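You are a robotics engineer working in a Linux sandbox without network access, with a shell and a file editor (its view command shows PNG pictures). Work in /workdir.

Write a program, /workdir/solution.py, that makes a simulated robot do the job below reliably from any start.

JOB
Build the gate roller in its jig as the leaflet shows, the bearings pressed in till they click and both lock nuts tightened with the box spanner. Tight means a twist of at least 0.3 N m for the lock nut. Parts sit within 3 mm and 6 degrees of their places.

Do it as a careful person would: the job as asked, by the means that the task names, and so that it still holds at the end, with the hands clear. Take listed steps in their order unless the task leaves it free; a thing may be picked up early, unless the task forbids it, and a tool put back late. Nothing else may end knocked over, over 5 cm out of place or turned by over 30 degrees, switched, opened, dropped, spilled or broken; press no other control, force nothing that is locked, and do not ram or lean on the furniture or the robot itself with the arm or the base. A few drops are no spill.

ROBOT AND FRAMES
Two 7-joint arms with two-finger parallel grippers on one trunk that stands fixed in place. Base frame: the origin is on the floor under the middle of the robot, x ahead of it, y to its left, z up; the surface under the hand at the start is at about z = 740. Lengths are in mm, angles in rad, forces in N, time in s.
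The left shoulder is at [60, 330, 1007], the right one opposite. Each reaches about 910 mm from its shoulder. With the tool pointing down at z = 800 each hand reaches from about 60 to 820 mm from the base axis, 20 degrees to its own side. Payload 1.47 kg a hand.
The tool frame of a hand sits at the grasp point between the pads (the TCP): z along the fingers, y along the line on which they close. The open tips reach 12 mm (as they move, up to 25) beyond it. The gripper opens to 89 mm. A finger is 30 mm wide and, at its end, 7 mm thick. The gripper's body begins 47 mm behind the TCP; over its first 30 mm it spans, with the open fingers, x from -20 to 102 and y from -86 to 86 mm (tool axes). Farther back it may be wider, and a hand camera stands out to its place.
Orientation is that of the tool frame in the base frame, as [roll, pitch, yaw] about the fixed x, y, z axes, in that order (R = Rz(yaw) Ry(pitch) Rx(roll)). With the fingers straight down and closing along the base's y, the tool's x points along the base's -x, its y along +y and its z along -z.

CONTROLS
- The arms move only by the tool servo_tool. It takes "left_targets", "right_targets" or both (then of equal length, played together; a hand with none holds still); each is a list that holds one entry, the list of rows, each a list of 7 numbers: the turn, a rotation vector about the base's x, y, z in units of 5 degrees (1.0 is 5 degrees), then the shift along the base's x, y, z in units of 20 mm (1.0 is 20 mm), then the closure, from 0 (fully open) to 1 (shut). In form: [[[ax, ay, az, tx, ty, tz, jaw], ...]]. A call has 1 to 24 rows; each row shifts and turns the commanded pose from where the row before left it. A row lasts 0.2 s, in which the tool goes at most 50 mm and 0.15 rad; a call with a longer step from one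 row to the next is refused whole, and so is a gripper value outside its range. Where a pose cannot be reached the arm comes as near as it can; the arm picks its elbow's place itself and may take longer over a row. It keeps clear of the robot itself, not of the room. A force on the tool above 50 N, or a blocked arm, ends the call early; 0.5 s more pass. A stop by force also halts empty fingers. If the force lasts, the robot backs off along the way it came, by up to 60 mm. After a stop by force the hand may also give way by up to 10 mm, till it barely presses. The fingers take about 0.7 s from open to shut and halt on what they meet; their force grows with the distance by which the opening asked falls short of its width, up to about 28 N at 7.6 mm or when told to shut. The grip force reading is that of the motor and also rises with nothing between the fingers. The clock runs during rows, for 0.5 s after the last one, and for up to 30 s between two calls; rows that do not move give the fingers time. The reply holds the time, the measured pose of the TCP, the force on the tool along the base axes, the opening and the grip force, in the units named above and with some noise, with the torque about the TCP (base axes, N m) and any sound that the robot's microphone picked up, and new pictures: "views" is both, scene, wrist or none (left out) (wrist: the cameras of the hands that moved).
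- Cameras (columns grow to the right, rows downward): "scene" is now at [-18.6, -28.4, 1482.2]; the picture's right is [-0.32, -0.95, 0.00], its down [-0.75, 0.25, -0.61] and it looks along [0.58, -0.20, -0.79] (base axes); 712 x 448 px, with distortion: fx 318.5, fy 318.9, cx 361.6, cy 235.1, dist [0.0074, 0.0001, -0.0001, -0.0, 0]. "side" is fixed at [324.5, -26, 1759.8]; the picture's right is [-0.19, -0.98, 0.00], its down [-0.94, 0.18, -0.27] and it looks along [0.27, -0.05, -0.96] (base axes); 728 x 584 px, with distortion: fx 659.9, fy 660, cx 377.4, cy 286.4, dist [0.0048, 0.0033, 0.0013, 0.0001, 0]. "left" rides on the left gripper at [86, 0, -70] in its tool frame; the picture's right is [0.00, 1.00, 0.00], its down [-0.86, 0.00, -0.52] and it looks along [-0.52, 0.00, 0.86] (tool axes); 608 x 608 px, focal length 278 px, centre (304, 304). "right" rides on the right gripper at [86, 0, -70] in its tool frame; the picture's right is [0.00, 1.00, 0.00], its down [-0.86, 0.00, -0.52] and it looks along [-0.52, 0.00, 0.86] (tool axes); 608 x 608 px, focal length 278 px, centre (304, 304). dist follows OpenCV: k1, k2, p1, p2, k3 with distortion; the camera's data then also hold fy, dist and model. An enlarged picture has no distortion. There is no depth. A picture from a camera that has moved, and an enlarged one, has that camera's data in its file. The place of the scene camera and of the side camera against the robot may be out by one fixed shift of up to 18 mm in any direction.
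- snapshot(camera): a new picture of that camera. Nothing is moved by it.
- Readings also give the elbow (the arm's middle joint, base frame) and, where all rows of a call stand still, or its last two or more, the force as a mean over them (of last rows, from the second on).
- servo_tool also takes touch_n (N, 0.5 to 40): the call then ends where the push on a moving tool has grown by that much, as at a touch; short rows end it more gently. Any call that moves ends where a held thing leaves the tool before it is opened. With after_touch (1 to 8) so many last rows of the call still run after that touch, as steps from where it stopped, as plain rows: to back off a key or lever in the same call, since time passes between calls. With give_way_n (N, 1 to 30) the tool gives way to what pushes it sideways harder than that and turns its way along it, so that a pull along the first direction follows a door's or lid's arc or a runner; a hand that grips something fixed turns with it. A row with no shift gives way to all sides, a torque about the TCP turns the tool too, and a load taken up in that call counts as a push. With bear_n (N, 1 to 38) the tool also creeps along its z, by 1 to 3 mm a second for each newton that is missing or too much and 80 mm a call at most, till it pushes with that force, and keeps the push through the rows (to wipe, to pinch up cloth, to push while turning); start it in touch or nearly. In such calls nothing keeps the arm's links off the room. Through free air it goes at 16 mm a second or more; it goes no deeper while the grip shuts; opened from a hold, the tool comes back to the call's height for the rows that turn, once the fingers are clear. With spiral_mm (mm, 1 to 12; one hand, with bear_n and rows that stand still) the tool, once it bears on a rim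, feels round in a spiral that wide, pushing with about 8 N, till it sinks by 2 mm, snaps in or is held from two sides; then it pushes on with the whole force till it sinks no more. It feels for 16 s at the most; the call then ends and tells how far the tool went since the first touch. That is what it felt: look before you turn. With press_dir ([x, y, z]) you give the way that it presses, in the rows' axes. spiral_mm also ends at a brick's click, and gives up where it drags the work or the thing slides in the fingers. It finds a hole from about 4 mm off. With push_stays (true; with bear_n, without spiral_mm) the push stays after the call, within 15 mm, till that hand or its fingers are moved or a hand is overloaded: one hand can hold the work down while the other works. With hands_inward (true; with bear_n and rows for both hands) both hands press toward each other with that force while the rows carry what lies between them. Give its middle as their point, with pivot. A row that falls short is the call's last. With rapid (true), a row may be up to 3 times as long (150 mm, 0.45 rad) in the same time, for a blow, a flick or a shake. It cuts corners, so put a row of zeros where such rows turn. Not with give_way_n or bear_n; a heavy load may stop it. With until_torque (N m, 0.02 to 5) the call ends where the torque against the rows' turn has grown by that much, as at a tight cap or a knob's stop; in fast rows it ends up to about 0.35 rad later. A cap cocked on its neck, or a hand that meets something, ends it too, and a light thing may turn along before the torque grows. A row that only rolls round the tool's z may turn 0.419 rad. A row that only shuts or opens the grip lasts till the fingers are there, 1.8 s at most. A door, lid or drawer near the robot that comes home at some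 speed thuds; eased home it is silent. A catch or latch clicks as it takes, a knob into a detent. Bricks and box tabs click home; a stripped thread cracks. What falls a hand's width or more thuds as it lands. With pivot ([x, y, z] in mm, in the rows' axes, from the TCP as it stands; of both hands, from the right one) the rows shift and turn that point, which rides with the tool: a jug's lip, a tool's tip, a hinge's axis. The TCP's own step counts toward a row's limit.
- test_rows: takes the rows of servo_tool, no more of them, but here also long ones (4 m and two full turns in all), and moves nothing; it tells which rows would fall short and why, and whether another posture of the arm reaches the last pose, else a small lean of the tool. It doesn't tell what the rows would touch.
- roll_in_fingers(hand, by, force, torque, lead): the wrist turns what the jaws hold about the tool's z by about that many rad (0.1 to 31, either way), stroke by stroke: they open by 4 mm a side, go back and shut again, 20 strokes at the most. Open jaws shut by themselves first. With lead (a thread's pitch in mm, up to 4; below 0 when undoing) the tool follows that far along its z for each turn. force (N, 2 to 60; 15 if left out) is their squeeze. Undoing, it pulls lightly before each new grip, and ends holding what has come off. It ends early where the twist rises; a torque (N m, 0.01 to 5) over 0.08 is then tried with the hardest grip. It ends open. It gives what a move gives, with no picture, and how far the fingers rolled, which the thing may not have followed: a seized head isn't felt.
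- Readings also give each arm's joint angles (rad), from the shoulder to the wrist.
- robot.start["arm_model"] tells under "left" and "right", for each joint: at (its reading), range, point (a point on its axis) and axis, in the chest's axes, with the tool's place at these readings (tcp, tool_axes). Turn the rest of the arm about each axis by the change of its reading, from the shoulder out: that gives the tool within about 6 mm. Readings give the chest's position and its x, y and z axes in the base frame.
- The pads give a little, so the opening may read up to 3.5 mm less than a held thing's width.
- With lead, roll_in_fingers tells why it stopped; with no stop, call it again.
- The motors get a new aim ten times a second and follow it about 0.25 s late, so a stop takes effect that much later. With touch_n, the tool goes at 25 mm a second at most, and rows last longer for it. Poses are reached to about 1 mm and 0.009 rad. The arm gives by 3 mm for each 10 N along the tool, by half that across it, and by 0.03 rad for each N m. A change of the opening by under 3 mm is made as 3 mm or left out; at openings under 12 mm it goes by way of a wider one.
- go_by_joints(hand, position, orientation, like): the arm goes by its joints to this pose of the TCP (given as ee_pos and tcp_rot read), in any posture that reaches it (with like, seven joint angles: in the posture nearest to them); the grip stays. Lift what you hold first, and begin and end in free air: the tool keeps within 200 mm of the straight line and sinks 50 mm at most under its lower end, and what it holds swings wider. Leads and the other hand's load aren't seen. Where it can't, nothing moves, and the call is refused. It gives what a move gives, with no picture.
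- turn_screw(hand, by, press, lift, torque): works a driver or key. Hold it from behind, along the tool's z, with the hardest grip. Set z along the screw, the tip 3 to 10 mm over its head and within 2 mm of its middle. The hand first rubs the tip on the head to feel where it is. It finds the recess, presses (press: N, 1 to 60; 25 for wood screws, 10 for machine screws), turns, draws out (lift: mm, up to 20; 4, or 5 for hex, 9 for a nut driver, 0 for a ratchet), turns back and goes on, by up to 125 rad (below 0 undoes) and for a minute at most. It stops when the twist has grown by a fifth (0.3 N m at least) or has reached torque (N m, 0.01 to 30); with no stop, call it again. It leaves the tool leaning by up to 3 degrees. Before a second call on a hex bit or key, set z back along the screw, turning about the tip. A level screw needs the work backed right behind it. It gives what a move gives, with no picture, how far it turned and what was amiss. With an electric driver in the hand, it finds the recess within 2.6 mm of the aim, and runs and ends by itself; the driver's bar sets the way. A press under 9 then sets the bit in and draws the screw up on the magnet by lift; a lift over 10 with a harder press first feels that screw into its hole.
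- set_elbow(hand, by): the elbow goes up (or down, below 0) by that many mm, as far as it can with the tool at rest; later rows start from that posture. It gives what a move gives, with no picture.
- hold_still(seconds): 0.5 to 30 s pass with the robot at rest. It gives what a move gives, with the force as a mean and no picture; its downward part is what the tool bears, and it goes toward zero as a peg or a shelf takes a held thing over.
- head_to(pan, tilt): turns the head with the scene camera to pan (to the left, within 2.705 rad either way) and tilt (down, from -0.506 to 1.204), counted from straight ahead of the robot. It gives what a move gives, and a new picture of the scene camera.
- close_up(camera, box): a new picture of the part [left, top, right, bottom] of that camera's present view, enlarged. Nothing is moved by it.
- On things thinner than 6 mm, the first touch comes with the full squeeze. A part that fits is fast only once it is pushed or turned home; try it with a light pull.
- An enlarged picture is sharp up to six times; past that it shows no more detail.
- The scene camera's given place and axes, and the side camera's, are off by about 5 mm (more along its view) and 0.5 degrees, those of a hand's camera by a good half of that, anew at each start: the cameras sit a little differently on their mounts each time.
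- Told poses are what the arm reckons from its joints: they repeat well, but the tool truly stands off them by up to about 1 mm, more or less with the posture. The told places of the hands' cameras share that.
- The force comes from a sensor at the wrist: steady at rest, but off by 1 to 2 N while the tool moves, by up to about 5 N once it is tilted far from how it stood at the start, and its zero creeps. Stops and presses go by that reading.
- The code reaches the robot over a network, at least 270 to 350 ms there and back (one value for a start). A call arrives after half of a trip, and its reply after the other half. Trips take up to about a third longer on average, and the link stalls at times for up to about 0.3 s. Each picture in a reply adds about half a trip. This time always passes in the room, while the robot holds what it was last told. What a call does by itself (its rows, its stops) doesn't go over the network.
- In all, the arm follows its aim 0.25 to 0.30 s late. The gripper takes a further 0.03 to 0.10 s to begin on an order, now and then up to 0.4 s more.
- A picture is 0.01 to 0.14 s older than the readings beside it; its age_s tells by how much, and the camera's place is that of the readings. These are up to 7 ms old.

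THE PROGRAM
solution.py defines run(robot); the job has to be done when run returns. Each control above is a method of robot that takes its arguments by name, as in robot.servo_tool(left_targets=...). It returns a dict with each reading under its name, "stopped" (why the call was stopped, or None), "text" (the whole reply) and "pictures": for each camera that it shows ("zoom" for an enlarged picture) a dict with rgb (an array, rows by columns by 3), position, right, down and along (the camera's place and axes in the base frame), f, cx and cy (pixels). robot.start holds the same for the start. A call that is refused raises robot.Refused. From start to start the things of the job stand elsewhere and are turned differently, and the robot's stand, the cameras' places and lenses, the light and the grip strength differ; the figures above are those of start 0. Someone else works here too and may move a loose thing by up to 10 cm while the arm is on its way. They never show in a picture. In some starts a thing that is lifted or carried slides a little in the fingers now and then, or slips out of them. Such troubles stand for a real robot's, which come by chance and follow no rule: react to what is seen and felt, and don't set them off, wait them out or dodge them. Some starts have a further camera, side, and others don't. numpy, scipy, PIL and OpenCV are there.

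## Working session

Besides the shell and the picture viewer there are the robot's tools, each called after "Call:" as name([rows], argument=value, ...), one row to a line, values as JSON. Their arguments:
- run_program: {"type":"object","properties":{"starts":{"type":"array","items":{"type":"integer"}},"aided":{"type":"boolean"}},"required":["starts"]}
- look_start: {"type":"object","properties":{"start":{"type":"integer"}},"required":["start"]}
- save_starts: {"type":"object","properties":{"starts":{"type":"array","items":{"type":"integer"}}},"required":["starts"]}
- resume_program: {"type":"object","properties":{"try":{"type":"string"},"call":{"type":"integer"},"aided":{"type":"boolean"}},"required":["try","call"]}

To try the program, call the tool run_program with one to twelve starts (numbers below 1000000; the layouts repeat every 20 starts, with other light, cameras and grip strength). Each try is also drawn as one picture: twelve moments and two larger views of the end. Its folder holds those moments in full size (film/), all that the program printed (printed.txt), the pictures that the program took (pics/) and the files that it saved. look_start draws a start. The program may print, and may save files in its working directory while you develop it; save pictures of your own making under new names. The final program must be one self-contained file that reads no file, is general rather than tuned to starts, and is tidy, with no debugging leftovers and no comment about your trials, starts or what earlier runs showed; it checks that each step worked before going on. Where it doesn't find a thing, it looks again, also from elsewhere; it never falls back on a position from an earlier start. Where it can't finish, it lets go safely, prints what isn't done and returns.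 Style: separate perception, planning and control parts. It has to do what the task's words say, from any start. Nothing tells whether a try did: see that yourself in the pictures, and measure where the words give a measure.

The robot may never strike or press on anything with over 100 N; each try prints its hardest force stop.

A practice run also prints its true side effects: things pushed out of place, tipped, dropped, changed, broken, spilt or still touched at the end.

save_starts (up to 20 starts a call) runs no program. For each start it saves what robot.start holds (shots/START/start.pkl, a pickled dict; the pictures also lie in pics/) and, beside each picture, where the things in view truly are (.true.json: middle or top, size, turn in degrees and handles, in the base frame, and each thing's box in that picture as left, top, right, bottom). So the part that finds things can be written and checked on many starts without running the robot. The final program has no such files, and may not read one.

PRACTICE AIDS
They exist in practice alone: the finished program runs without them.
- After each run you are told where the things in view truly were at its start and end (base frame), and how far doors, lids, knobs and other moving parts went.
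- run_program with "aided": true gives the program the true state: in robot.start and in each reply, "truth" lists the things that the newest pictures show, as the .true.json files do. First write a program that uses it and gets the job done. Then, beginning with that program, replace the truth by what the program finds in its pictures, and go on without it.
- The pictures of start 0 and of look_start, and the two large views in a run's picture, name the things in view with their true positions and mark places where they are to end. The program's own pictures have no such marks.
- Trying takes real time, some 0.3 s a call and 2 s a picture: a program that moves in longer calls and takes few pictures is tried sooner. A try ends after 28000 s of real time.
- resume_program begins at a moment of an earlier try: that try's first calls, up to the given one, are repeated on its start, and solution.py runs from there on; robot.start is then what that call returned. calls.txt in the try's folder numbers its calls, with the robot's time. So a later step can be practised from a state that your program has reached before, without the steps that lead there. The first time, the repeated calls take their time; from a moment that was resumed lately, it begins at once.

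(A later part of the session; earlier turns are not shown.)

```bash
cd /workdir && ls -la . src dev runs && cat build.sh && cat src/a_geometry.py src/a_parts.py
```

```text
.:
total 80
drwxr-xr-x 10 agent agent  4096 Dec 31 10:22 .
drwxr-xr-x 22 root  root   4096 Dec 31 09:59 ..
drwxr-xr-x  2 agent agent  4096 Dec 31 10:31 __pycache__
-rwxr-xr-x  1 agent agent   113 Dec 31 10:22 build.sh
drwxr-xr-x  2 agent agent  4096 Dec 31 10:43 dev
-rw-r--r--  1 agent agent   740 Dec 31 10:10 mont.py
drwxr-xr-x  2 agent agent  4096 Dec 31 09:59 pics
drwxr-xr-x 14 agent agent  4096 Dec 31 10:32 runs
drwxr-xr-x 22 agent agent  4096 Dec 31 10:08 shots
-rw-r--r--  1 agent agent 23561 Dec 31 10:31 solution.py
drwxr-xr-x  2 agent agent  4096 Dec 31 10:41 src
drwxr-xr-x  3 agent agent  4096 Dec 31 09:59 start0
-rw-r--r--  1 agent agent   628 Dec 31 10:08 truth.py
drwxr-xr-x  2 agent agent  4096 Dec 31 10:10 v

dev:
total 76
drwxr-xr-x  2 agent agent 4096 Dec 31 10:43 .
drwxr-xr-x 10 agent agent 4096 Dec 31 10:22 ..
-rw-r--r--  1 agent agent 2948 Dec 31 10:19 cal0.py
-rw-r--r--  1 agent agent  293 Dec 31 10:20 cal8.pkl
-rw-r--r--  1 agent agent 2289 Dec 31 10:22 e1.py
-rw-r--r--  1 agent agent 2038 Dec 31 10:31 e2.py
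-rw-r--r--  1 agent agent 2121 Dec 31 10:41 ld.py
-rw-r--r--  1 agent agent  634 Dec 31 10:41 log.py
-rw-r--r--  1 agent agent 1239 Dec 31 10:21 m0.py
-rw-r--r--  1 agent agent 1024 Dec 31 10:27 m1.py
-rw-r--r--  1 agent agent  381 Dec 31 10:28 m2.py
-rw-r--r--  1 agent agent  348 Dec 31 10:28 m3.py
-rw-r--r--  1 agent agent 2656 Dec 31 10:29 m4.py
-rw-r--r--  1 agent agent  374 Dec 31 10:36 m5.py
-rw-r--r--  1 agent agent 1572 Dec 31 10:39 m6.py
-rw-r--r--  1 agent agent 1009 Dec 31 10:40 m7.py
-rw-r--r--  1 agent agent  969 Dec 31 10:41 t1.py
-rw-r--r--  1 agent agent 1248 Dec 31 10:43 t2.py
-rw-r--r--  1 agent agent 2145 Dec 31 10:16 x0.py

runs:
total 56
drwxr-xr-x 14 agent agent 4096 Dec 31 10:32 .
drwxr-xr-x 10 agent agent 4096 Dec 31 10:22 ..
drwxr-xr-x  4 agent agent 4096 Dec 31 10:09 002_start0
drwxr-xr-x  4 agent agent 4096 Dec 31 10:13 003_start0
drwxr-xr-x  4 agent agent 4096 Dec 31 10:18 004_start8
drwxr-xr-x  4 agent agent 4096 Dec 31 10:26 005_start8
drwxr-xr-x  4 agent agent 4096 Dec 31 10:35 006_start100
drwxr-xr-x  4 agent agent 4096 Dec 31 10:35 006_start101
drwxr-xr-x  4 agent agent 4096 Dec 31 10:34 006_start102
drwxr-xr-x  4 agent agent 4096 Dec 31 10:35 006_start104
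drwxr-xr-x  4 agent agent 4096 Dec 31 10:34 006_start107
drwxr-xr-x  4 agent agent 4096 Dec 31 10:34 006_start110
drwxr-xr-x  4 agent agent 4096 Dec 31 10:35 006_start113
drwxr-xr-x  4 agent agent 4096 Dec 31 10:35 006_start117

src:
total 60
drwxr-xr-x  2 agent agent  4096 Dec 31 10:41 .
drwxr-xr-x 10 agent agent  4096 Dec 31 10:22 ..
-rw-r--r--  1 agent agent  6612 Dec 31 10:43 a_geometry.py
-rw-r--r--  1 agent agent  6971 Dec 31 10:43 a_parts.py
-rw-r--r--  1 agent agent 12792 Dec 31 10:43 b_view.py
-rw-r--r--  1 agent agent  6534 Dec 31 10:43 c_find.py
-rw-r--r--  1 agent agent   798 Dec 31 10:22 d_plan.py
-rw-r--r--  1 agent agent  4714 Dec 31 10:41 e_control.py
#!/bin/bash
cd /workdir; cat src/*.py "$@" > solution.py; python3 -m py_compile solution.py && wc -l solution.py
"""Builds the gate roller in its jig, as the leaflet shows.

The file has five parts: measures, perception (hand cameras only), planning
(reach, clearance, choice of grip), control (the arms) and the job itself.
Lengths are in mm, angles in rad, forces in N.
"""
import functools
import itertools

import cv2
import numpy as np
from scipy.optimize import least_squares
from scipy.spatial.transform import Rotation

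# =============================================================================
# Measures
# =============================================================================

UP = np.array([0.0, 0.0, 1.0])


def turn(vector):
    """Rotation matrix of a rotation vector."""
    return Rotation.from_rotvec(vector).as_matrix()


def turn_between(start, end):
    """Rotation vector, in base axes, that takes one rotation matrix to another."""
    return Rotation.from_matrix(end @ start.T).as_rotvec()


def wrap(angle, period=2 * np.pi):
    return (angle + period / 2) % period - period / 2


def flat_distance(a, b):
    return float(np.hypot(a[0] - b[0], a[1] - b[1]))


class Pose:
    """A frame: its origin p and its axes, the columns of R."""

    def __init__(self, p=(0, 0, 0), R=None):
        self.p = np.array(p, float)
        self.R = np.eye(3) if R is None else np.array(R, float)

    @staticmethod
    def level(p, yaw=0.0):
        return Pose(p, turn(UP * yaw))

    def __mul__(self, other):
        return Pose(self.p + self.R @ other.p, self.R @ other.R)

    def __call__(self, points):
        return np.asarray(points, float) @ self.R.T + self.p

    def inverse(self):
        return Pose(-self.R.T @ self.p, self.R.T)

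    def shifted(self, shift):
        return Pose(self.p + shift, self.R)

    def raised(self, height):
        return self.shifted(UP * height)

    @property
    def yaw(self):
        return float(np.arctan2(self.R[1, 0], self.R[0, 0]))

    @property
    def tilt(self):
        """Angle of the z axis to the vertical, up or down."""
        return float(np.arccos(min(1.0, abs(self.R[2, 2]))))


def tool_axes(yaw, lean=0.0):
    """Fingers down, the camera's side toward yaw, the tips leaning toward the camera's side."""
    return turn([0, 0, yaw]) @ turn([0, -lean, 0]) @ turn([np.pi, 0, 0])


BENCH_Z = 740.0
SHOULDERS = {"left": np.array([60.0, 330.0, 1007.0]), "right": np.array([60.0, -330.0, 1007.0])}
FULL_OPENING = 88.8
FINGER_HALF_WIDTH = 15.0
HAND_CAMERA = Pose([86.2, 0.0, -70.5], turn([0, -0.5433, 0]) @ turn([0, 0, np.pi / 2]))
HAND_FOCAL, HAND_SIZE = 278.4, 608


def tip_reach(opening):
    """How far the finger tips stand out beyond the TCP at this opening."""
    return float(np.interp(opening, [0, 13, 22, 30, 40, 56, 71, 89], [24.3, 24.9, 24.9, 24.5, 23.8, 21.7, 18.3, 12.3]))


def gripper_boxes(opening):
    """The fingers, their links and the gripper's body as (low, high) corners in the tool frame."""
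    inner, tip = opening / 2, tip_reach(opening)
    boxes = [([-38, -60, -150], [38, 60, -52])]
    for side in (-1, 1):
        for half, thick, start, end in ((15, 7, 0, 46), (9, 14, 14, 46), (15, 18, 37, 52), (15, 32, 47, 62), (15, 46, 57, 80)):
            ys = sorted((side * inner, side * (inner + thick)))
            boxes.append(([-half, ys[0], tip - end], [half, ys[1], tip - start]))
    return np.array(boxes, float)


class Edges:
    """Points on a part's edges, in its own frame, each with a tangent and a group name.

    An edge shows where just one of its two faces looks toward the camera. With
    one face given it is a plain edge of that face, with two a piece of outline.
    """

    def __init__(self, points, tangents, face=UP, other_face=0.0, group=""):
        self.points = np.array(points, float)
        self.tangents, self.face, self.other_face = (np.broadcast_to(each, self.points.shape)
                                                     for each in (tangents, face, other_face))
        self.groups = np.broadcast_to(group, len(self.points))

    def _columns(self):
        return self.points, self.tangents, self.face, self.other_face, self.groups

    def __add__(self, other):
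        return Edges(*(np.concatenate(pair) for pair in zip(self._columns(), other._columns())))

    def only(self, *groups):
        return Edges(*(column[np.isin(self.groups, groups)] for column in self._columns()))

    def shown_to(self, eye):
        return (np.sum(self.face * (eye - self.points), axis=1) > 0) ^ (np.sum(self.other_face * (eye - self.points), axis=1) > 0)

    @staticmethod
    def circle(radius, centre=(0, 0, 0), count=48, slope=0.0, group=""):
        """A level circle; slope tilts the face beside it outward (above 0) or inward."""
        angles = (np.arange(count) + 0.5) * 2 * np.pi / count
        outward = np.column_stack([np.cos(angles), np.sin(angles), np.zeros(count)])
        return Edges(centre + radius * outward, np.cross(UP, outward), UP + slope * outward, group=group)

    @staticmethod
    def polygon(corners, z=0.0, spacing=3.0, outline_of=None, group=""):
        """A level polygon, counter-clockwise; outline_of is the normal of the face whose outline it is."""
        corners = np.column_stack([corners, np.full(len(corners), z)])
        points, tangents = [], []
        for start, end in zip(corners, np.roll(corners, -1, axis=0)):
            length = np.linalg.norm(end - start)
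            count = max(2, int(length / spacing))
            points.append(start + np.outer((np.arange(count) + 0.5) / count, end - start))
            tangents.append(np.tile((end - start) / length, (count, 1)))
        points, tangents = np.vstack(points), np.vstack(tangents)
        if outline_of is None:
            return Edges(points, tangents, group=group)
        return Edges(points, tangents, outline_of, np.cross(tangents, UP), group)

    @staticmethod
    def bar(radius, half_length, facets=40):
        """The outline of a round bar along x."""
        along = np.array([1.0, 0.0, 0.0])
        spokes = [np.array([0, np.cos(a), np.sin(a)]) for a in np.arange(2 * facets) * np.pi / facets]
        places = np.outer(np.linspace(2 - half_length, half_length - 2, 24), along)
        sides = [Edges(places + radius * spokes[i], along, spokes[i - 1], spokes[i + 1]) for i in range(0, 2 * facets, 2)]
        rim = np.array(spokes)
        return joined(sides + [Edges(end * half_length + radius * rim, np.cross(along, rim), end, rim) for end in (along, -along)])


def joined(edges):
    first, *others = edges
    return sum(others, first)


def rectangle(x0, x1, y0, y1):
    return np.array([[x0, y0], [x1, y0], [x1, y1], [x0, y1]], float)


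class Solid:
    """An upright box or cylinder in a thing's frame, reaching down from its top."""

    def __init__(self, centre, half, top, depth, radius=0.0):
        self.centre = np.array([*centre, top - depth / 2], float)
        self.half, self.radius = np.array([*half, depth / 2], float), radius

    @staticmethod
    def post(centre, radius, top, depth):
        return Solid(centre, (0, 0), top, depth, radius)

    def distance(self, points):
        beyond = np.abs(points - self.centre) - self.half
        flat = (np.linalg.norm(np.maximum(beyond[..., :2], 0), axis=-1)
                + np.minimum(beyond[..., :2].max(axis=-1), 0) - self.radius)
        return (np.hypot(np.maximum(flat, 0), np.maximum(beyond[..., 2], 0))
                + np.minimum(np.maximum(flat, beyond[..., 2]), 0))


class Kind:
    """A kind of thing. Its frame sits in the middle of its top face, z up.

    height: of that face over the thing's foot; period: the turn after which it looks the same;
    colour: the cue that finds it; marks, blanks: patches (x, y, half x, half y, inner radius,
    outer radius) where that cue is present and absent.
    """

    def __init__(self, name, height, period, colour, marks, blanks, edges, solids):
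        self.name, self.height, self.period, self.colour = name, height, period, colour
        self.marks, self.blanks, self.edges, self.solids = marks, blanks, edges, solids
        self.radius = max(np.linalg.norm(np.abs(s.centre[:2]) + s.half[:2]) + s.radius for s in solids)
        self.top = max(s.centre[2] + s.half[2] for s in solids)


class Thing:
    """A kind of thing at a pose; score tells how sure the cameras are of it."""

    def __init__(self, kind, pose, score=1.0):
        self.kind, self.pose, self.score = kind, pose, score

    def distance(self, points):
        local = self.pose.inverse()(points)
        return np.min([solid.distance(local) for solid in self.kind.solids], axis=0)


def band(inner, outer, x=0.0, y=0.0):
    return x, y, 0, 0, inner, outer


def slab(half_x, half_y, x=0.0, y=0.0, inner=-1.0, outer=0.1):
    return x, y, half_x, half_y, inner, outer


def ring_edges(outer, bore, chamfer):
    """The top of a ring whose rim and bore are both chamfered."""
    return (Edges.circle(outer - chamfer, count=72) + Edges.circle(outer, (0, 0, -chamfer), 36, slope=1.5)
            + Edges.circle(bore + chamfer) + Edges.circle(bore, (0, 0, -chamfer), 24, slope=-1.5))


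def board(name, half, screws, period, solids, edges=()):
    """A wooden board that four screws hold to the bench."""
    places = rectangle(-screws[0], screws[0], -screws[1], screws[1])
    outline = Edges.polygon(rectangle(-half[0], half[0], -half[1], half[1]), -0.4, 10, group="outline")
    return Kind(name, 12.0, period, "steel", [band(-1, 3.5, *place) for place in places],
                [band(5.5, 8, *place) for place in places],
                joined([outline, *(Edges.circle(3.75, (*place, 0.2), 20, group="screws") for place in places), *edges]),
                [Solid((0, 0), half, 0, 12), *solids])


def plate_outline():
    """The plates' outline against what lies behind them."""
    corners = rectangle(-74.9, 74.9, -28.9, 28.9)
    return Edges.polygon(corners, -0.4, 4, UP, "outline") + Edges.polygon(corners, -4.6, 4, -UP, "outline")


def stud_edges(places, height, flat, radius, group):
    return joined([Edges.circle(flat, (*place, height), 32, group=group)
                   + Edges.circle(radius, (*place, height - 1.7), 32, slope=1.5, group=group) for place in places])


AXLES = np.array([[-45.0, 14.0], [45.0, 14.0]])
PINS = np.array([[0.0, 10.0], [0.0, -16.0]])
AXLE_HEIGHT, PIN_HEIGHT = 44.0, 22.0
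JIG_FLOOR = 14.0
THREAD_PITCH = 1.5
NUT_CORNERS = 9.8 * np.array([[np.cos(a), np.sin(a)] for a in np.arange(6) * np.pi / 3])

SPACER = Kind("brass spacer", 9.0, 0.0, "brass", [band(6.5, 10)], [band(-1, 3.5), band(14, 17)],
              ring_edges(11, 5.35, 0.8), [Solid.post((0, 0), 11, 0, 9)])
BEARING = Kind("ball bearing", 9.0, 0.0, "red", [band(8.5, 12)], [band(-1, 6), band(14.5, 17)],
               ring_edges(15, 5.25, 0.7) + Edges.circle(12.4, count=72) + Edges.circle(8.0, count=60),
               [Solid.post((0, 0), 15, 0, 9)])
WHEEL = Kind("grooved wheel", 18.0, 0.0, "steel", [band(17.5, 26)], [band(-1, 8), band(32, 37)],
             ring_edges(28, 15.2, 1.0), [Solid.post((0, 0), 28, 0, 18)])
NUT = Kind("lock nut", 9.7, np.pi / 3, "blue", [band(5.3, 7.4)], [band(-1, 2.5), band(10.5, 13)],
           Edges.circle(7.2, group="collar") + Edges.circle(5.3, group="collar")
           + Edges.circle(7.7, (0, 0, -1.7), slope=3.4, group="collar")
           + Edges.polygon(NUT_CORNERS, -1.7, 1.0, group="flats"), [Solid.post((0, 0), 9.8, 0, 9.7)])
BLOCK = Kind("stem block", 27.2, np.pi, "steel", [slab(10, 6), slab(2, 23, 8.5), slab(2, 23, -8.5)],
             [slab(12, 25, inner=4, outer=9)],
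             joined([Edges.polygon(rectangle(-11.7, 11.7, -24.7, 24.7), -0.2, 2, group="outline"),
                     *(Edges.circle(5.3, (0, y, 0), group="holes")
                       + Edges.circle(4.25, (0, y, -1), slope=-1.5, group="holes") for y in (-13, 13))]),
             [Solid((0, 0), (12, 25), 0, 27.2), Solid((0, -40), (6, 15.5), -7.6, 19.6)])
COVER = Kind("cover plate", 5.0, np.pi, "green", [slab(70, 25)], [slab(75, 29, inner=5, outer=14)],
             joined([plate_outline(), *(Edges.circle(5.5, (*place, 0), group="holes") for place in AXLES)]),
             [Solid((0, 0), (75, 29), 0, 5)])
PLATE = Kind("axle plate", 11.0, np.pi, "green", COVER.marks, COVER.blanks,
             plate_outline() + stud_edges(AXLES, AXLE_HEIGHT, 4, 5, "axles") + stud_edges(PINS, PIN_HEIGHT, 2.5, 4, "pins"),
             [Solid((0, 0), (75, 29), 0, 11), *(Solid.post(place, 5, AXLE_HEIGHT, 44) for place in AXLES),
              *(Solid.post(place, 4, PIN_HEIGHT, 22) for place in PINS)])
SPANNER = Kind("box spanner", 104.0, np.pi, "red", [slab(39, 7)], [slab(42, 9, inner=5, outer=11)], Edges.bar(9, 42),
               [Solid((0, 0), (42, 9), 9, 18), Solid.post((0, 0), 6, 0, 104), Solid.post((0, 0), 13.5, -55, 49)])
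JIG = board("jig", (111.5, 49.5), (104, 42), np.pi, [Solid((0, 0), (90, 39), JIG_FLOOR + 4, 18)],
            [Edges.circle(10.3, (*place, JIG_FLOOR), group="holes") for place in AXLES])
RACK = board("plate rack", (84.5, 81.5), (77, 74), np.pi, [Solid((x, 0), (5, 72), 12, 12) for x in (-26.5, 26.5)],
             [Edges.polygon(rectangle(x - 5, x + 5, -68, 68), 12, 5) for x in (-26.5, 26.5)])
NUT_STAND = board("nut stand", (55, 22), (47, 14), np.pi,
                  [Solid.post((x, 0), radius, top, top) for x in (-25, 25) for radius, top in ((7, 8), (3.5, 11))])
LEAFLET = Kind("leaflet", 1.0, 2 * np.pi, "paper", [slab(210, 12, y=13)],
               [slab(210, 5, y=-7), slab(14, 12, 234, 8), slab(14, 12, -234, 8)], None,
               [Solid((0, 100 + 0.3 * z), (213, 100 - 0.3 * z), z + 10, z + 10) for z in range(0, 270, 15)])
```

```bash
cd /workdir && cat src/b_view.py
```

```text
# =============================================================================
# Perception
# =============================================================================


def ramp(values, low, high):
    return np.clip((values - low) / (high - low), 0, 1)


class Optics:
    """What is learnt about a hand camera: how it sits on its mount, and how it shows the bench's wood."""

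    def __init__(self, mount=Pose(), wood=(115.0, 100.0, 75.0)):
        self.mount, self.wood = mount, np.array(wood, np.float32)


class View:
    """A picture of a hand camera, with the poses of camera and tool."""

    def __init__(self, picture, optics, opening):
        left, _, right = np.linalg.svd(np.array([picture["right"], picture["down"], picture["along"]]).T)
        self.told = Pose(picture["position"], left @ right)
        self.tool = self.told * HAND_CAMERA.inverse()
        self.optics, self.opening = optics, opening
        self.rgb = np.ascontiguousarray(picture["rgb"], dtype=np.uint8)
        self.focal = float(picture["f"])
        self.centre = np.array([picture["cx"], picture["cy"]], float) - 0.5

    @property
    def camera(self):
        return self.told * self.optics.mount

    def project(self, points):
        local = self.camera.inverse()(points)
        return local[..., :2] / np.maximum(local[..., 2:], 1.0) * self.focal + self.centre

    def rays(self, pixels):
        """Directions of pixels in the camera's own axes."""
        flat = (np.asarray(pixels, float) - self.centre) / self.focal
        return np.concatenate([flat, np.ones_like(flat[..., :1])], axis=-1)

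    def on_level(self, pixels, z):
        return meet_level(self.camera, self.rays(pixels), z)

    def foot(self, z):
        """The middle of what the view shows well at this level."""
        return (self.on_level(self.centre, z) + [*self.camera.p[:2], z]) / 2

    def shows(self, points, margin=2):
        pixels = self.project(points)
        size = np.array(self.rgb.shape[1::-1])
        return np.all((pixels >= margin) & (pixels < size - margin), axis=-1)

    def hidden_by_gripper(self, points):
        to_tool = self.tool.inverse()
        eye = to_tool(self.camera.p)
        spans = (to_tool(points) - eye)[:, None, None] + 1e-9
        shares = (gripper_boxes(self.opening) - eye) / spans
        enter, leave = shares.min(axis=2).max(axis=2), shares.max(axis=2).min(axis=2)
        return np.any((enter < leave) & (enter < 1.0) & (leave > 0.0), axis=1)

    def scale(self, point):
        """Pixels for each mm at a point."""
        return self.focal / max(1.0, self.camera.inverse()(point)[2])

    def tones(self):
        """Smoothed logarithm of the picture, in which an edge is as strong in dim light as in bright."""
        return np.log(cv2.GaussianBlur(self.rgb.astype(np.float32), (0, 0), 0.8) + 15)

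    def cues(self):
        """How well each pixel fits each material, from 0 to 1, judged against the bench's colour."""
        smooth = cv2.GaussianBlur(self.rgb.astype(np.float32), (0, 0), 0.6 if self.focal < 400 else 1.3)
        red, green, blue = np.moveaxis(np.log((smooth + 4) / (self.optics.wood + 4)), 2, 0)
        warm, cold = red - green, blue - green
        cues = {"red": ramp(warm, 0.18, 0.36),
                "green": ramp(-warm, 0.16, 0.26) * ramp(-warm - cold, 0.06, 0.18),
                "blue": ramp(cold, 0.32, 0.46)}
        cues["steel"] = ramp(cold - warm, 0.12, 0.24) * (1 - cues["green"]) * (1 - ramp(cold, 0.42, 0.55))
        cues["brass"] = np.maximum(ramp(-cold, 0.1, 0.22) * (1 - cues["red"]) * (1 - cues["green"]),
                                   ramp(smooth[..., 0], 235, 250) * ramp(smooth[..., 0] - smooth[..., 2], 8, 30))
        cues["paper"] = ramp(cold - warm, 0.08, 0.14) * ramp(green, 0.1, 0.25) * (1 - cues["green"])
        return cues

    def free_of_gripper(self):
        mask = np.ones(self.rgb.shape[:2], np.uint8)
        for low, high in gripper_boxes(self.opening):
            corners = self.tool(list(itertools.product(*zip(low - 1, high + 1))))
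            cv2.fillConvexPoly(mask, cv2.convexHull(np.clip(self.project(corners), -3e4, 3e4).astype(np.int32)), 0)
        return mask

    def free_of(self, leaflet):
        """Where the picture shows neither the gripper nor the leaflet, whose drawings look like the parts."""
        mask = self.free_of_gripper.copy()
        if leaflet is not None:
            sheet = leaflet.pose([[x, 0.6 * z, z] for x in np.linspace(-218, 218, 9) for z in range(0, 280, 15)])
            sheet = sheet[self.camera.inverse()(sheet)[:, 2] > 15]
            if len(sheet) > 2:
                cv2.fillConvexPoly(mask, cv2.convexHull(np.clip(self.project(sheet), -3e4, 3e4).astype(np.int32)), 0)
        return mask


def meet_level(camera, rays, z):
    directions = rays @ camera.R.T
    return camera.p + directions * ((z - camera.p[2]) / directions[..., 2:])


class Grid:
    """Square cells on the x-y plane of a frame: columns run along x, rows along y."""

    def __init__(self, frame, half, step):
        self.frame, self.step = frame, step
        self.middle = np.round(np.broadcast_to(half, 2) / step).astype(int)
        self.size = tuple((2 * self.middle + 1).tolist())

    def point(self, cells):
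        flat = (np.asarray(cells, float) - self.middle) * self.step
        return self.frame(np.concatenate([flat, np.zeros_like(flat[..., :1])], axis=-1))

    def redraw(self, view, image):
        """An image that goes with a view, as it would look from straight over the grid."""
        shrink = view.focal / np.linalg.norm(view.camera.p - self.frame.p) * self.step
        if shrink > 1.5:
            image = cv2.GaussianBlur(image, (0, 0), 0.35 * shrink)
        origin, column, row = view.camera.inverse()(self.point([[0, 0], [1, 0], [0, 1]]))
        lens = np.array([[view.focal, 0, view.centre[0]], [0, view.focal, view.centre[1]], [0, 0, 1]])
        return cv2.warpPerspective(image, lens @ np.column_stack([column - origin, row - origin, origin]), self.size,
                                   flags=cv2.INTER_LINEAR | cv2.WARP_INVERSE_MAP)


def calibrate_mount(views):
    """How a hand camera sits on its mount, from overlapping views of the bench's grain.

    Gives the correction and the mismatch that is left, in mm.
    """
    sift = cv2.SIFT_create(nfeatures=4000, contrastThreshold=0.008)
    features = []
    for view in views:
        grid = Grid(Pose(view.foot(BENCH_Z)), 300, 0.8)
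        grey = cv2.convertScaleAbs(cv2.cvtColor(view.rgb, cv2.COLOR_RGB2GRAY), alpha=110 / float(view.optics.wood[1]))
        keys, descriptors = sift.detectAndCompute(grid.redraw(view, grey), grid.redraw(view, view.free_of_gripper))
        if len(keys) < 20:
            continue
        points = grid.point(np.array([key.pt for key in keys]) - 0.25)
        features.append((view, points, view.rays(view.project(points)), descriptors))
    pairs = []
    for (a, points_a, rays_a, marks_a), (b, points_b, rays_b, marks_b) in itertools.combinations(features, 2):
        matches = [(m.queryIdx, m.trainIdx) for m, second in cv2.BFMatcher().knnMatch(marks_a, marks_b, 2)
                   if m.distance < 0.75 * second.distance
                   and flat_distance(points_a[m.queryIdx], points_b[m.trainIdx]) < 35]
        if len(matches) >= 15:
            i, j = np.array(matches).T
            pairs.append((a, rays_a[i], b, rays_b[j]))
    if len(pairs) < len(views):
        return Pose(), np.inf

    def mount(x):
        return Pose(x[:3], turn(x[3:] / 1000))

    def mismatch(x):
        gaps = [meet_level(a.told * mount(x), rays_a, BENCH_Z) - meet_level(b.told * mount(x), rays_b, BENCH_Z)
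                for a, rays_a, b, rays_b in pairs]
        return np.concatenate(gaps)[:, :2].ravel()

    x = np.zeros(6)
    for spread in (3.0, 1.0, 0.4):
        x = least_squares(mismatch, x, loss="cauchy", f_scale=spread).x
    return mount(x), float(np.median(np.abs(mismatch(x))))


class Fit:
    """A part's pose, and how well each of its edges that shows was met (0 to 1)."""

    def __init__(self, pose, support=np.zeros(0), groups=np.zeros(0, str)):
        self.pose, self.support, self.groups = pose, support, groups

    def score(self, *groups):
        support = self.support[np.isin(self.groups, groups)] if groups else self.support
        return float(support.sum() / max(len(support), 12))


def edge_candidates(view, edges, pose, doubt, least_reach, cue, keep=6):
    """Looks across each model edge for edges of the picture.

    Gives, in mm across the edge: how each point moves with the pose's six
    numbers, and the candidates' offsets; then their strengths and the groups.
    """
    shown = edges.shown_to(pose.inverse()(view.camera.p)) & view.shows(pose(edges.points))
    shown[shown] = ~view.hidden_by_gripper(pose(edges.points[shown]))
    if not shown.any():
        return np.zeros((0, 6)), np.zeros((0, keep)), np.zeros((0, keep)), edges.groups[shown]
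    points, scale = pose(edges.points[shown]), view.scale(pose(edges.points[shown].mean(axis=0)))
    pixels = view.project(points)
    along = view.project(points + 0.01 * edges.tangents[shown] @ pose.R.T) - pixels
    across = along[:, ::-1] * [1, -1] / (np.linalg.norm(along, axis=1, keepdims=True) + 1e-12)
    slopes = np.column_stack([np.sum((view.project(points + 0.01 * axis) - pixels) * across, axis=1)
                              for axis in pose.R.T]) / (0.01 * scale)
    motion = np.hstack([slopes, np.cross(edges.points[shown], slopes)])

    span = min(int(max(least_reach, 2.5 * spread_of(motion, doubt)) * scale), 150) + keep
    lines = (pixels[:, None] + np.arange(-span, span + 1)[:, None] * across[:, None]).astype(np.float32)
    image = view.tones if cue is None else cv2.GaussianBlur(view.cues[cue], (0, 0), 1.5)
    profile = np.mean([cv2.remap(image, lines + (across[:, None, ::-1] * [side, -side]).astype(np.float32), None,
                                 cv2.INTER_LINEAR, borderMode=cv2.BORDER_REPLICATE) for side in (-1.5, 0, 1.5)], axis=0)
    change = np.linalg.norm(np.atleast_3d(profile[:, 2:] - profile[:, :-2]), axis=2)
    before, here, after = change[:, :-2], change[:, 1:-1], change[:, 2:]
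    strength = np.where((here >= before) & (here > after), here ** 2 / (here ** 2 + 0.09 ** 2), 0.0)
    offsets = np.arange(2 - span, span - 1) + np.clip((after - before) / np.maximum(2 * (2 * here - before - after), 1e-9), -1, 1)
    best = np.argsort(-strength * np.exp(-0.5 * (offsets / span) ** 2), axis=1)[:, :keep]
    return (motion, np.take_along_axis(offsets, best, 1) / scale, np.take_along_axis(strength, best, 1),
            edges.groups[shown])


def spread_of(motion, doubt):
    """How far the edges may lie from where a doubtful pose puts them."""
    return float(np.percentile(np.linalg.norm(motion * doubt, axis=1), 75))


def fit_edges(views, edges, pose, doubt, cue=None, starts=80):
    """Moves a model from a guessed pose onto the edges that the views show.

    doubt tells how far the guess may be off: along the model's x, y, z, and about them.
    With a cue, only that material's borders count as edges.
    """
    doubt = np.maximum(np.array(doubt, float), 1e-5)
    fine = max(0.15 if len(views) == 1 else 0.22, 0.8 / max(view.scale(pose.p) for view in views)) * (1 if cue is None else 2)
    chance = np.random.default_rng(0)
    moved, support, groups = np.zeros(6), np.zeros(0), np.zeros(0, str)
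    for share in (1.0, 0.4, 0.1):
        found = [edge_candidates(view, edges, pose, doubt * share, 4 * fine, cue) for view in views]
        motion, offsets, strength, groups = (np.concatenate(each) for each in zip(*found))
        if len(motion) < 8:
            return Fit(pose)
        changes = chance.normal(size=(max(1, int(starts * share)), 6)) * doubt * share
        changes[0] = 0
        for blur in np.geomspace(max(fine, 0.4 * spread_of(motion, doubt * share)), fine, 10).tolist() + [fine] * 2:
            pull = strength * np.exp(-0.5 * ((offsets - (changes @ motion.T)[..., None]) / blur) ** 2)
            targets, weights = offsets[np.arange(len(offsets)), pull.argmax(axis=2)], pull.max(axis=2)
            leash = (2 * blur / doubt) ** 2
            weighted = motion.T * weights[:, None]
            changes = np.linalg.solve(weighted @ motion + np.diag(leash),
                                      weighted @ targets[..., None] - (leash * moved)[:, None])[..., 0]
        winner = np.argmax(weights.mean(axis=1) - 0.004 * (((changes + moved) / doubt) ** 2).sum(axis=1))
        pose = pose * Pose(changes[winner, :3], turn(changes[winner, 3:]))
        moved, support = moved + changes[winner], weights[winner]
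    return Fit(pose, support, groups)
```

```bash
cd /workdir && cat src/c_find.py src/d_plan.py src/e_control.py
```

```text
def wood_colour(views):
    return np.median(np.concatenate([view.rgb[:330:6, ::6].reshape(-1, 3) for view in views]), axis=0).astype(np.float32)


def cue_map(views, colour, grid, leaflet):
    """A material's cue on a grid, as a mean over the views in which those from straight above count most."""
    total, weight = np.zeros(grid.size[::-1], np.float32), np.full(grid.size[::-1], 1e-3, np.float32)
    for view in views:
        rows, columns = view.rgb.shape[:2]
        rays = view.rays(np.dstack(np.meshgrid(np.linspace(0, columns, 16), np.linspace(0, rows, 16))))
        steepness = np.maximum(0, -(rays @ view.camera.R[2]) / np.linalg.norm(rays, axis=2))
        worth = cv2.resize(steepness.astype(np.float32) ** 8, (columns, rows)) * view.free_of(leaflet)
        both = grid.redraw(view, np.dstack([view.cues[colour] * worth, worth]))
        total += both[..., 0]
        weight += both[..., 1]
    return total / weight


def pattern(kind, yaw, step):
    """A filter that gives 1 where a cue fills a kind's marks and none of its blanks."""
    size = int(max(np.hypot(abs(x) + a, abs(y) + b) + outer for x, y, a, b, _, outer in kind.blanks) / step) + 1
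    columns, rows = np.meshgrid(*[np.arange(-size, size + 1, dtype=np.float32) * step] * 2)
    xs, ys = columns * np.cos(yaw) + rows * np.sin(yaw), rows * np.cos(yaw) - columns * np.sin(yaw)

    def spread(patches):
        inside = np.zeros(xs.shape, np.float32)
        for x, y, half_x, half_y, inner, outer in patches:
            away = np.hypot(np.maximum(abs(xs - x) - half_x, 0), np.maximum(abs(ys - y) - half_y, 0))
            inside += (away >= inner) & (away <= outer)
        return inside / inside.sum()

    return spread(kind.marks) - spread(kind.blanks)


def match(kind, views, centre, half, leaflet=None, least=0.3, most=8, step=None):
    """Places round a centre, at its height, where a kind's colour pattern shows; the best first."""
    step = step or float(np.clip(kind.radius / 25, 0.8, 1.8 if kind.colour == "steel" else 3.0))
    grid = Grid(Pose(centre), np.asarray(half) + min(kind.radius, 120) + 10, step)
    cue = cue_map(views, kind.colour, grid, leaflet)
    if cue.max() < least:
        return []
    best, best_yaw = np.full(cue.shape, -1, np.float32), np.zeros(cue.shape, np.float32)
    for yaw in np.arange(0, kind.period, max(2.5 / kind.radius, 0.03)) if kind.period >= np.pi else [0.0]:
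        score = cv2.filter2D(cue, -1, pattern(kind, yaw, step), borderType=cv2.BORDER_CONSTANT)
        best_yaw[score > best] = yaw
        best = np.maximum(best, score)
    found = []
    while len(found) < most:
        _, score, _, cell = cv2.minMaxLoc(best)
        if score < least:
            break
        place = grid.point(cell)
        if np.all(np.abs(place - centre)[:2] <= half):
            found.append(Thing(kind, Pose.level(place, best_yaw[cell[::-1]]), score))
        cv2.circle(best, cell, int(min(1.5 * kind.radius, 40) / step), -1, -1)
    return found


def turned(pose, angle):
    """A pose turned about its own z."""
    return pose * Pose.level((0, 0, 0), angle)


def best_fit(fits, *groups):
    return max(fits, key=lambda fit: fit.score(*groups))


def fit_ring(kind, views, guess):
    flat = fit_edges(views, kind.edges, guess, (1.2, 1.2, 1.2, 0, 0, 0))
    free = best_fit(fit_edges(views, kind.edges, start, (1.2, 1.2, 4, 0.15, 0.15, 0)) for start in (guess, flat.pose))
    fit = flat if flat.score() > free.score() - 0.06 else free
    return Thing(kind, fit.pose, fit.score())


def fit_nut(kind, views, guess, doubt=(0.8, 0.8, 2.0, 0.3, 0.3, 0.0)):
    collar = fit_edges(views, kind.edges.only("collar"), guess, doubt, starts=150)
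    fit = best_fit(fit_edges(views, kind.edges, turned(collar.pose, yaw), [*np.multiply(doubt[:5], 0.3), 0.1], starts=20)
                   for yaw in np.linspace(0, kind.period, 6, endpoint=False))
    return Thing(kind, fit.pose, fit.score())


def fit_block(kind, views, guess):
    fit = best_fit(fit_edges(views, kind.edges, turned(guess, yaw) * Pose((0, y, 0)), (1.5, 1.5, 2, 0.01, 0.01, 0.05), starts=30)
                   for y in (0, -4, 4) for yaw in (0, -0.1, 0.1))

    def stem_roughness(side):
        points = fit.pose([[x, side * y, -9] for x in (-3, 0, 3) for y in np.arange(36, 52, 0.25)])
        rows = [cv2.remap(view.tones, view.project(points).astype(np.float32).reshape(3, -1, 2), None, cv2.INTER_LINEAR)
                for view in views if view.shows(points).all()]
        return np.mean(np.abs(np.diff(rows, axis=2))) if rows else 0.0

    return Thing(kind, turned(fit.pose, np.pi * (stem_roughness(1) > stem_roughness(-1))), fit.score("holes"))


def fit_plate(kind, views, guess):
    """Either plate: its green outline first, then the studs or holes, which tell it from the other and its way round."""
    outline = kind.edges.only("outline")
    rough = fit_edges(views, outline, guess, (4, 4, 8, 0.15, 0.12, 0.06), "green")
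    rough = fit_edges(views, outline, rough.pose, (1, 1, 3, 0.1, 0.04, 0.02), "green")
    groups = ("holes",) if kind is COVER else ("axles", "pins")
    fit = best_fit((fit_edges(views, kind.edges, turned(rough.pose, yaw), (0.3, 0.3, 0.6, 0.025, 0.008, 0.004))
                    for yaw in (0, np.pi)), *groups)
    return Thing(kind, fit.pose, fit.score(*groups))


def fit_spanner(kind, views, guess):
    fit = fit_edges(views, kind.edges, guess, (2, 2, 3, 0, 0.02, 0.04), "red")
    return Thing(kind, fit.pose, fit.score())


def fit_board(kind, views, guess):
    views = sorted(views, key=lambda view: flat_distance(view.camera.p, guess.p))[:4]
    fit = best_fit(fit_edges(views, kind.edges, turned(guess, yaw), (1.5, 1.5, 0.4, 0, 0, 0.015), starts=30) for yaw in (0, np.pi))
    return Thing(kind, fit.pose, fit.score())


FITTERS = {SPACER: fit_ring, BEARING: fit_ring, WHEEL: fit_ring, NUT: fit_nut, BLOCK: fit_block, PLATE: fit_plate,
           COVER: fit_plate, SPANNER: fit_spanner}
SURE = 0.36


def measure(kind, views, near, leaflet=None):
    """The exact pose of a thing that close-ups show near a point, or None."""
    guesses = []
    for z in near[2] + np.array([0, -6, 6, 12, 20, 28]):
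        guesses += match(kind, views, [near[0], near[1], z], 20, leaflet, least=0.25, most=1)
    best = None
    for guess in sorted(guesses, key=lambda thing: -thing.score)[:3]:
        thing = FITTERS[kind](kind, views, guess.pose)
        if best is None or thing.score > best.score:
            best = thing
    return best if best is not None and best.score >= SURE else None


# =============================================================================
# Planning
# =============================================================================


def bearing_from_shoulder(side, point):
    return float(np.arctan2(point[1] - SHOULDERS[side][1], point[0] - SHOULDERS[side][0]))


def wrist_yaw(side, pose):
    """The tool's yaw, counted so that the last joint's dead side is never crossed."""
    outward = bearing_from_shoulder(side, pose.p)
    return outward + wrap(pose.yaw - outward)


def stretch(side, pose):
    """Least distance from shoulder to wrist with the tool at this pose."""
    axis = pose.R[:, 2]
    span = pose.p - 247.0 * axis - SHOULDERS[side]
    along = span @ axis
    return float(np.hypot(along, np.linalg.norm(span - along * axis) - 76.0))


# =============================================================================
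# Control
# =============================================================================


class Trouble(Exception):
    """A step did not work."""


class Arm:
    """One arm with its gripper and camera."""

    def __init__(self, robot, side):
        self.robot, self.side = robot, side
        self.reading = robot.start
        self.jaw = 0.0
        self.optics = Optics()

    # ----- readings

    def _read(self, name):
        return np.array(self.reading[f"{self.side}_{name}"], float)

    @property
    def pose(self):
        return Pose(self._read("ee_pos"), Rotation.from_euler("xyz", self._read("tcp_rot")).as_matrix())

    @property
    def opening(self):
        return float(self._read("width"))

    @property
    def force(self):
        return self._read("wrist_force")

    @property
    def torque(self):
        return self._read("wrist_torque")

    # ----- pictures

    def view(self):
        return View(self.robot.snapshot(camera=self.side)["pictures"][self.side], self.optics, self.opening)

    def close_up(self, points, margin):
        """An enlarged picture of some points and of a margin, in mm, round them."""
        camera = self.pose * HAND_CAMERA * self.optics.mount
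        local = camera.inverse()(np.atleast_2d(points))
        local = (local[:, None] + margin * np.vstack([np.eye(3), -np.eye(3)])).reshape(-1, 3)
        pixels = local[:, :2] / np.maximum(local[:, 2:], 1.0) * HAND_FOCAL + HAND_SIZE / 2
        low, high = pixels.min(axis=0), pixels.max(axis=0)
        half = int(np.clip(max(high - low) / 2, 46, HAND_SIZE / 2 - 1))
        u, v = np.clip((low + high) / 2, half, HAND_SIZE - half).astype(int).tolist()
        reply = self.robot.close_up(camera=self.side, box=[u - half, v - half, u + half, v + half])
        return View(reply["pictures"]["zoom"], self.optics, self.opening)

    # ----- moves

    def call(self, control, **arguments):
        self.reading = getattr(self.robot, control)(**arguments)
        return self.reading["stopped"]

    def send(self, steps, **options):
        """Plays (turn, shift) steps; gives why they were stopped, or None."""
        rows = [[*map(float, np.degrees(spin) / 5), *map(float, np.asarray(shift) / 20), self.jaw] for spin, shift in steps]
        for first in range(0, len(rows), 24):
            stopped = self.call("servo_tool", **{f"{self.side}_targets": [rows[first:first + 24]]}, **options)
            if stopped:
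                return stopped
        return None

    def rest(self, rows=1, **options):
        return self.send([(np.zeros(3), np.zeros(3))] * rows, **options)

    def steps_through(self, poses, pace, spin=0.14):
        """Steps along straight legs; the wrist turns by the side that its last joint allows."""
        steps, here = [], self.pose
        for goal in poses:
            start, yaw = here, wrist_yaw(self.side, here)
            swing = wrist_yaw(self.side, goal) - yaw
            lean = turn_between(start.R, turn(-UP * swing) @ goal.R)
            count = int(max(1, np.ceil(np.linalg.norm(goal.p - start.p) / pace),
                            np.ceil((abs(swing) + np.linalg.norm(lean)) / spin)))
            for share in np.arange(1, count + 1) / count:
                there = Pose(start.p + (goal.p - start.p) * share, turn(UP * swing * share) @ turn(lean * share) @ start.R)
                steps.append((turn_between(here.R, there.R), there.p - here.p))
                here = there
        return steps

    def move(self, *poses, pace=40.0):
        """Goes through poses in free air and checks that the last is reached."""
        for _ in range(3):
            stopped = self.send(self.steps_through(poses, pace))
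            if stopped:
                raise Trouble(f"the {self.side} arm was stopped: {stopped}")
            poses = poses[-1:]
            if self.is_at(poses[0], 3.0, 0.03):
                return
        raise Trouble(f"the {self.side} arm does not reach {np.round(poses[0].p)}")

    def is_at(self, pose, distance, angle):
        here = self.pose
        return np.linalg.norm(here.p - pose.p) <= distance and np.linalg.norm(turn_between(here.R, pose.R)) <= angle

    def settle(self, pose, within=0.35):
        """Works off the last error. Tiny steps do not move the arm, so each goes by way of a hop."""
        for _ in range(4):
            if self.is_at(pose, 1.0, 0.007) and flat_distance(self.pose.p, pose.p) <= within:
                return
            self.move(pose.raised(3), pose, pose, pace=6.0)

    def open_to(self, opening):
        self.jaw = float(np.clip(1 - opening / FULL_OPENING, 0, 1))
        return self.rest()
```

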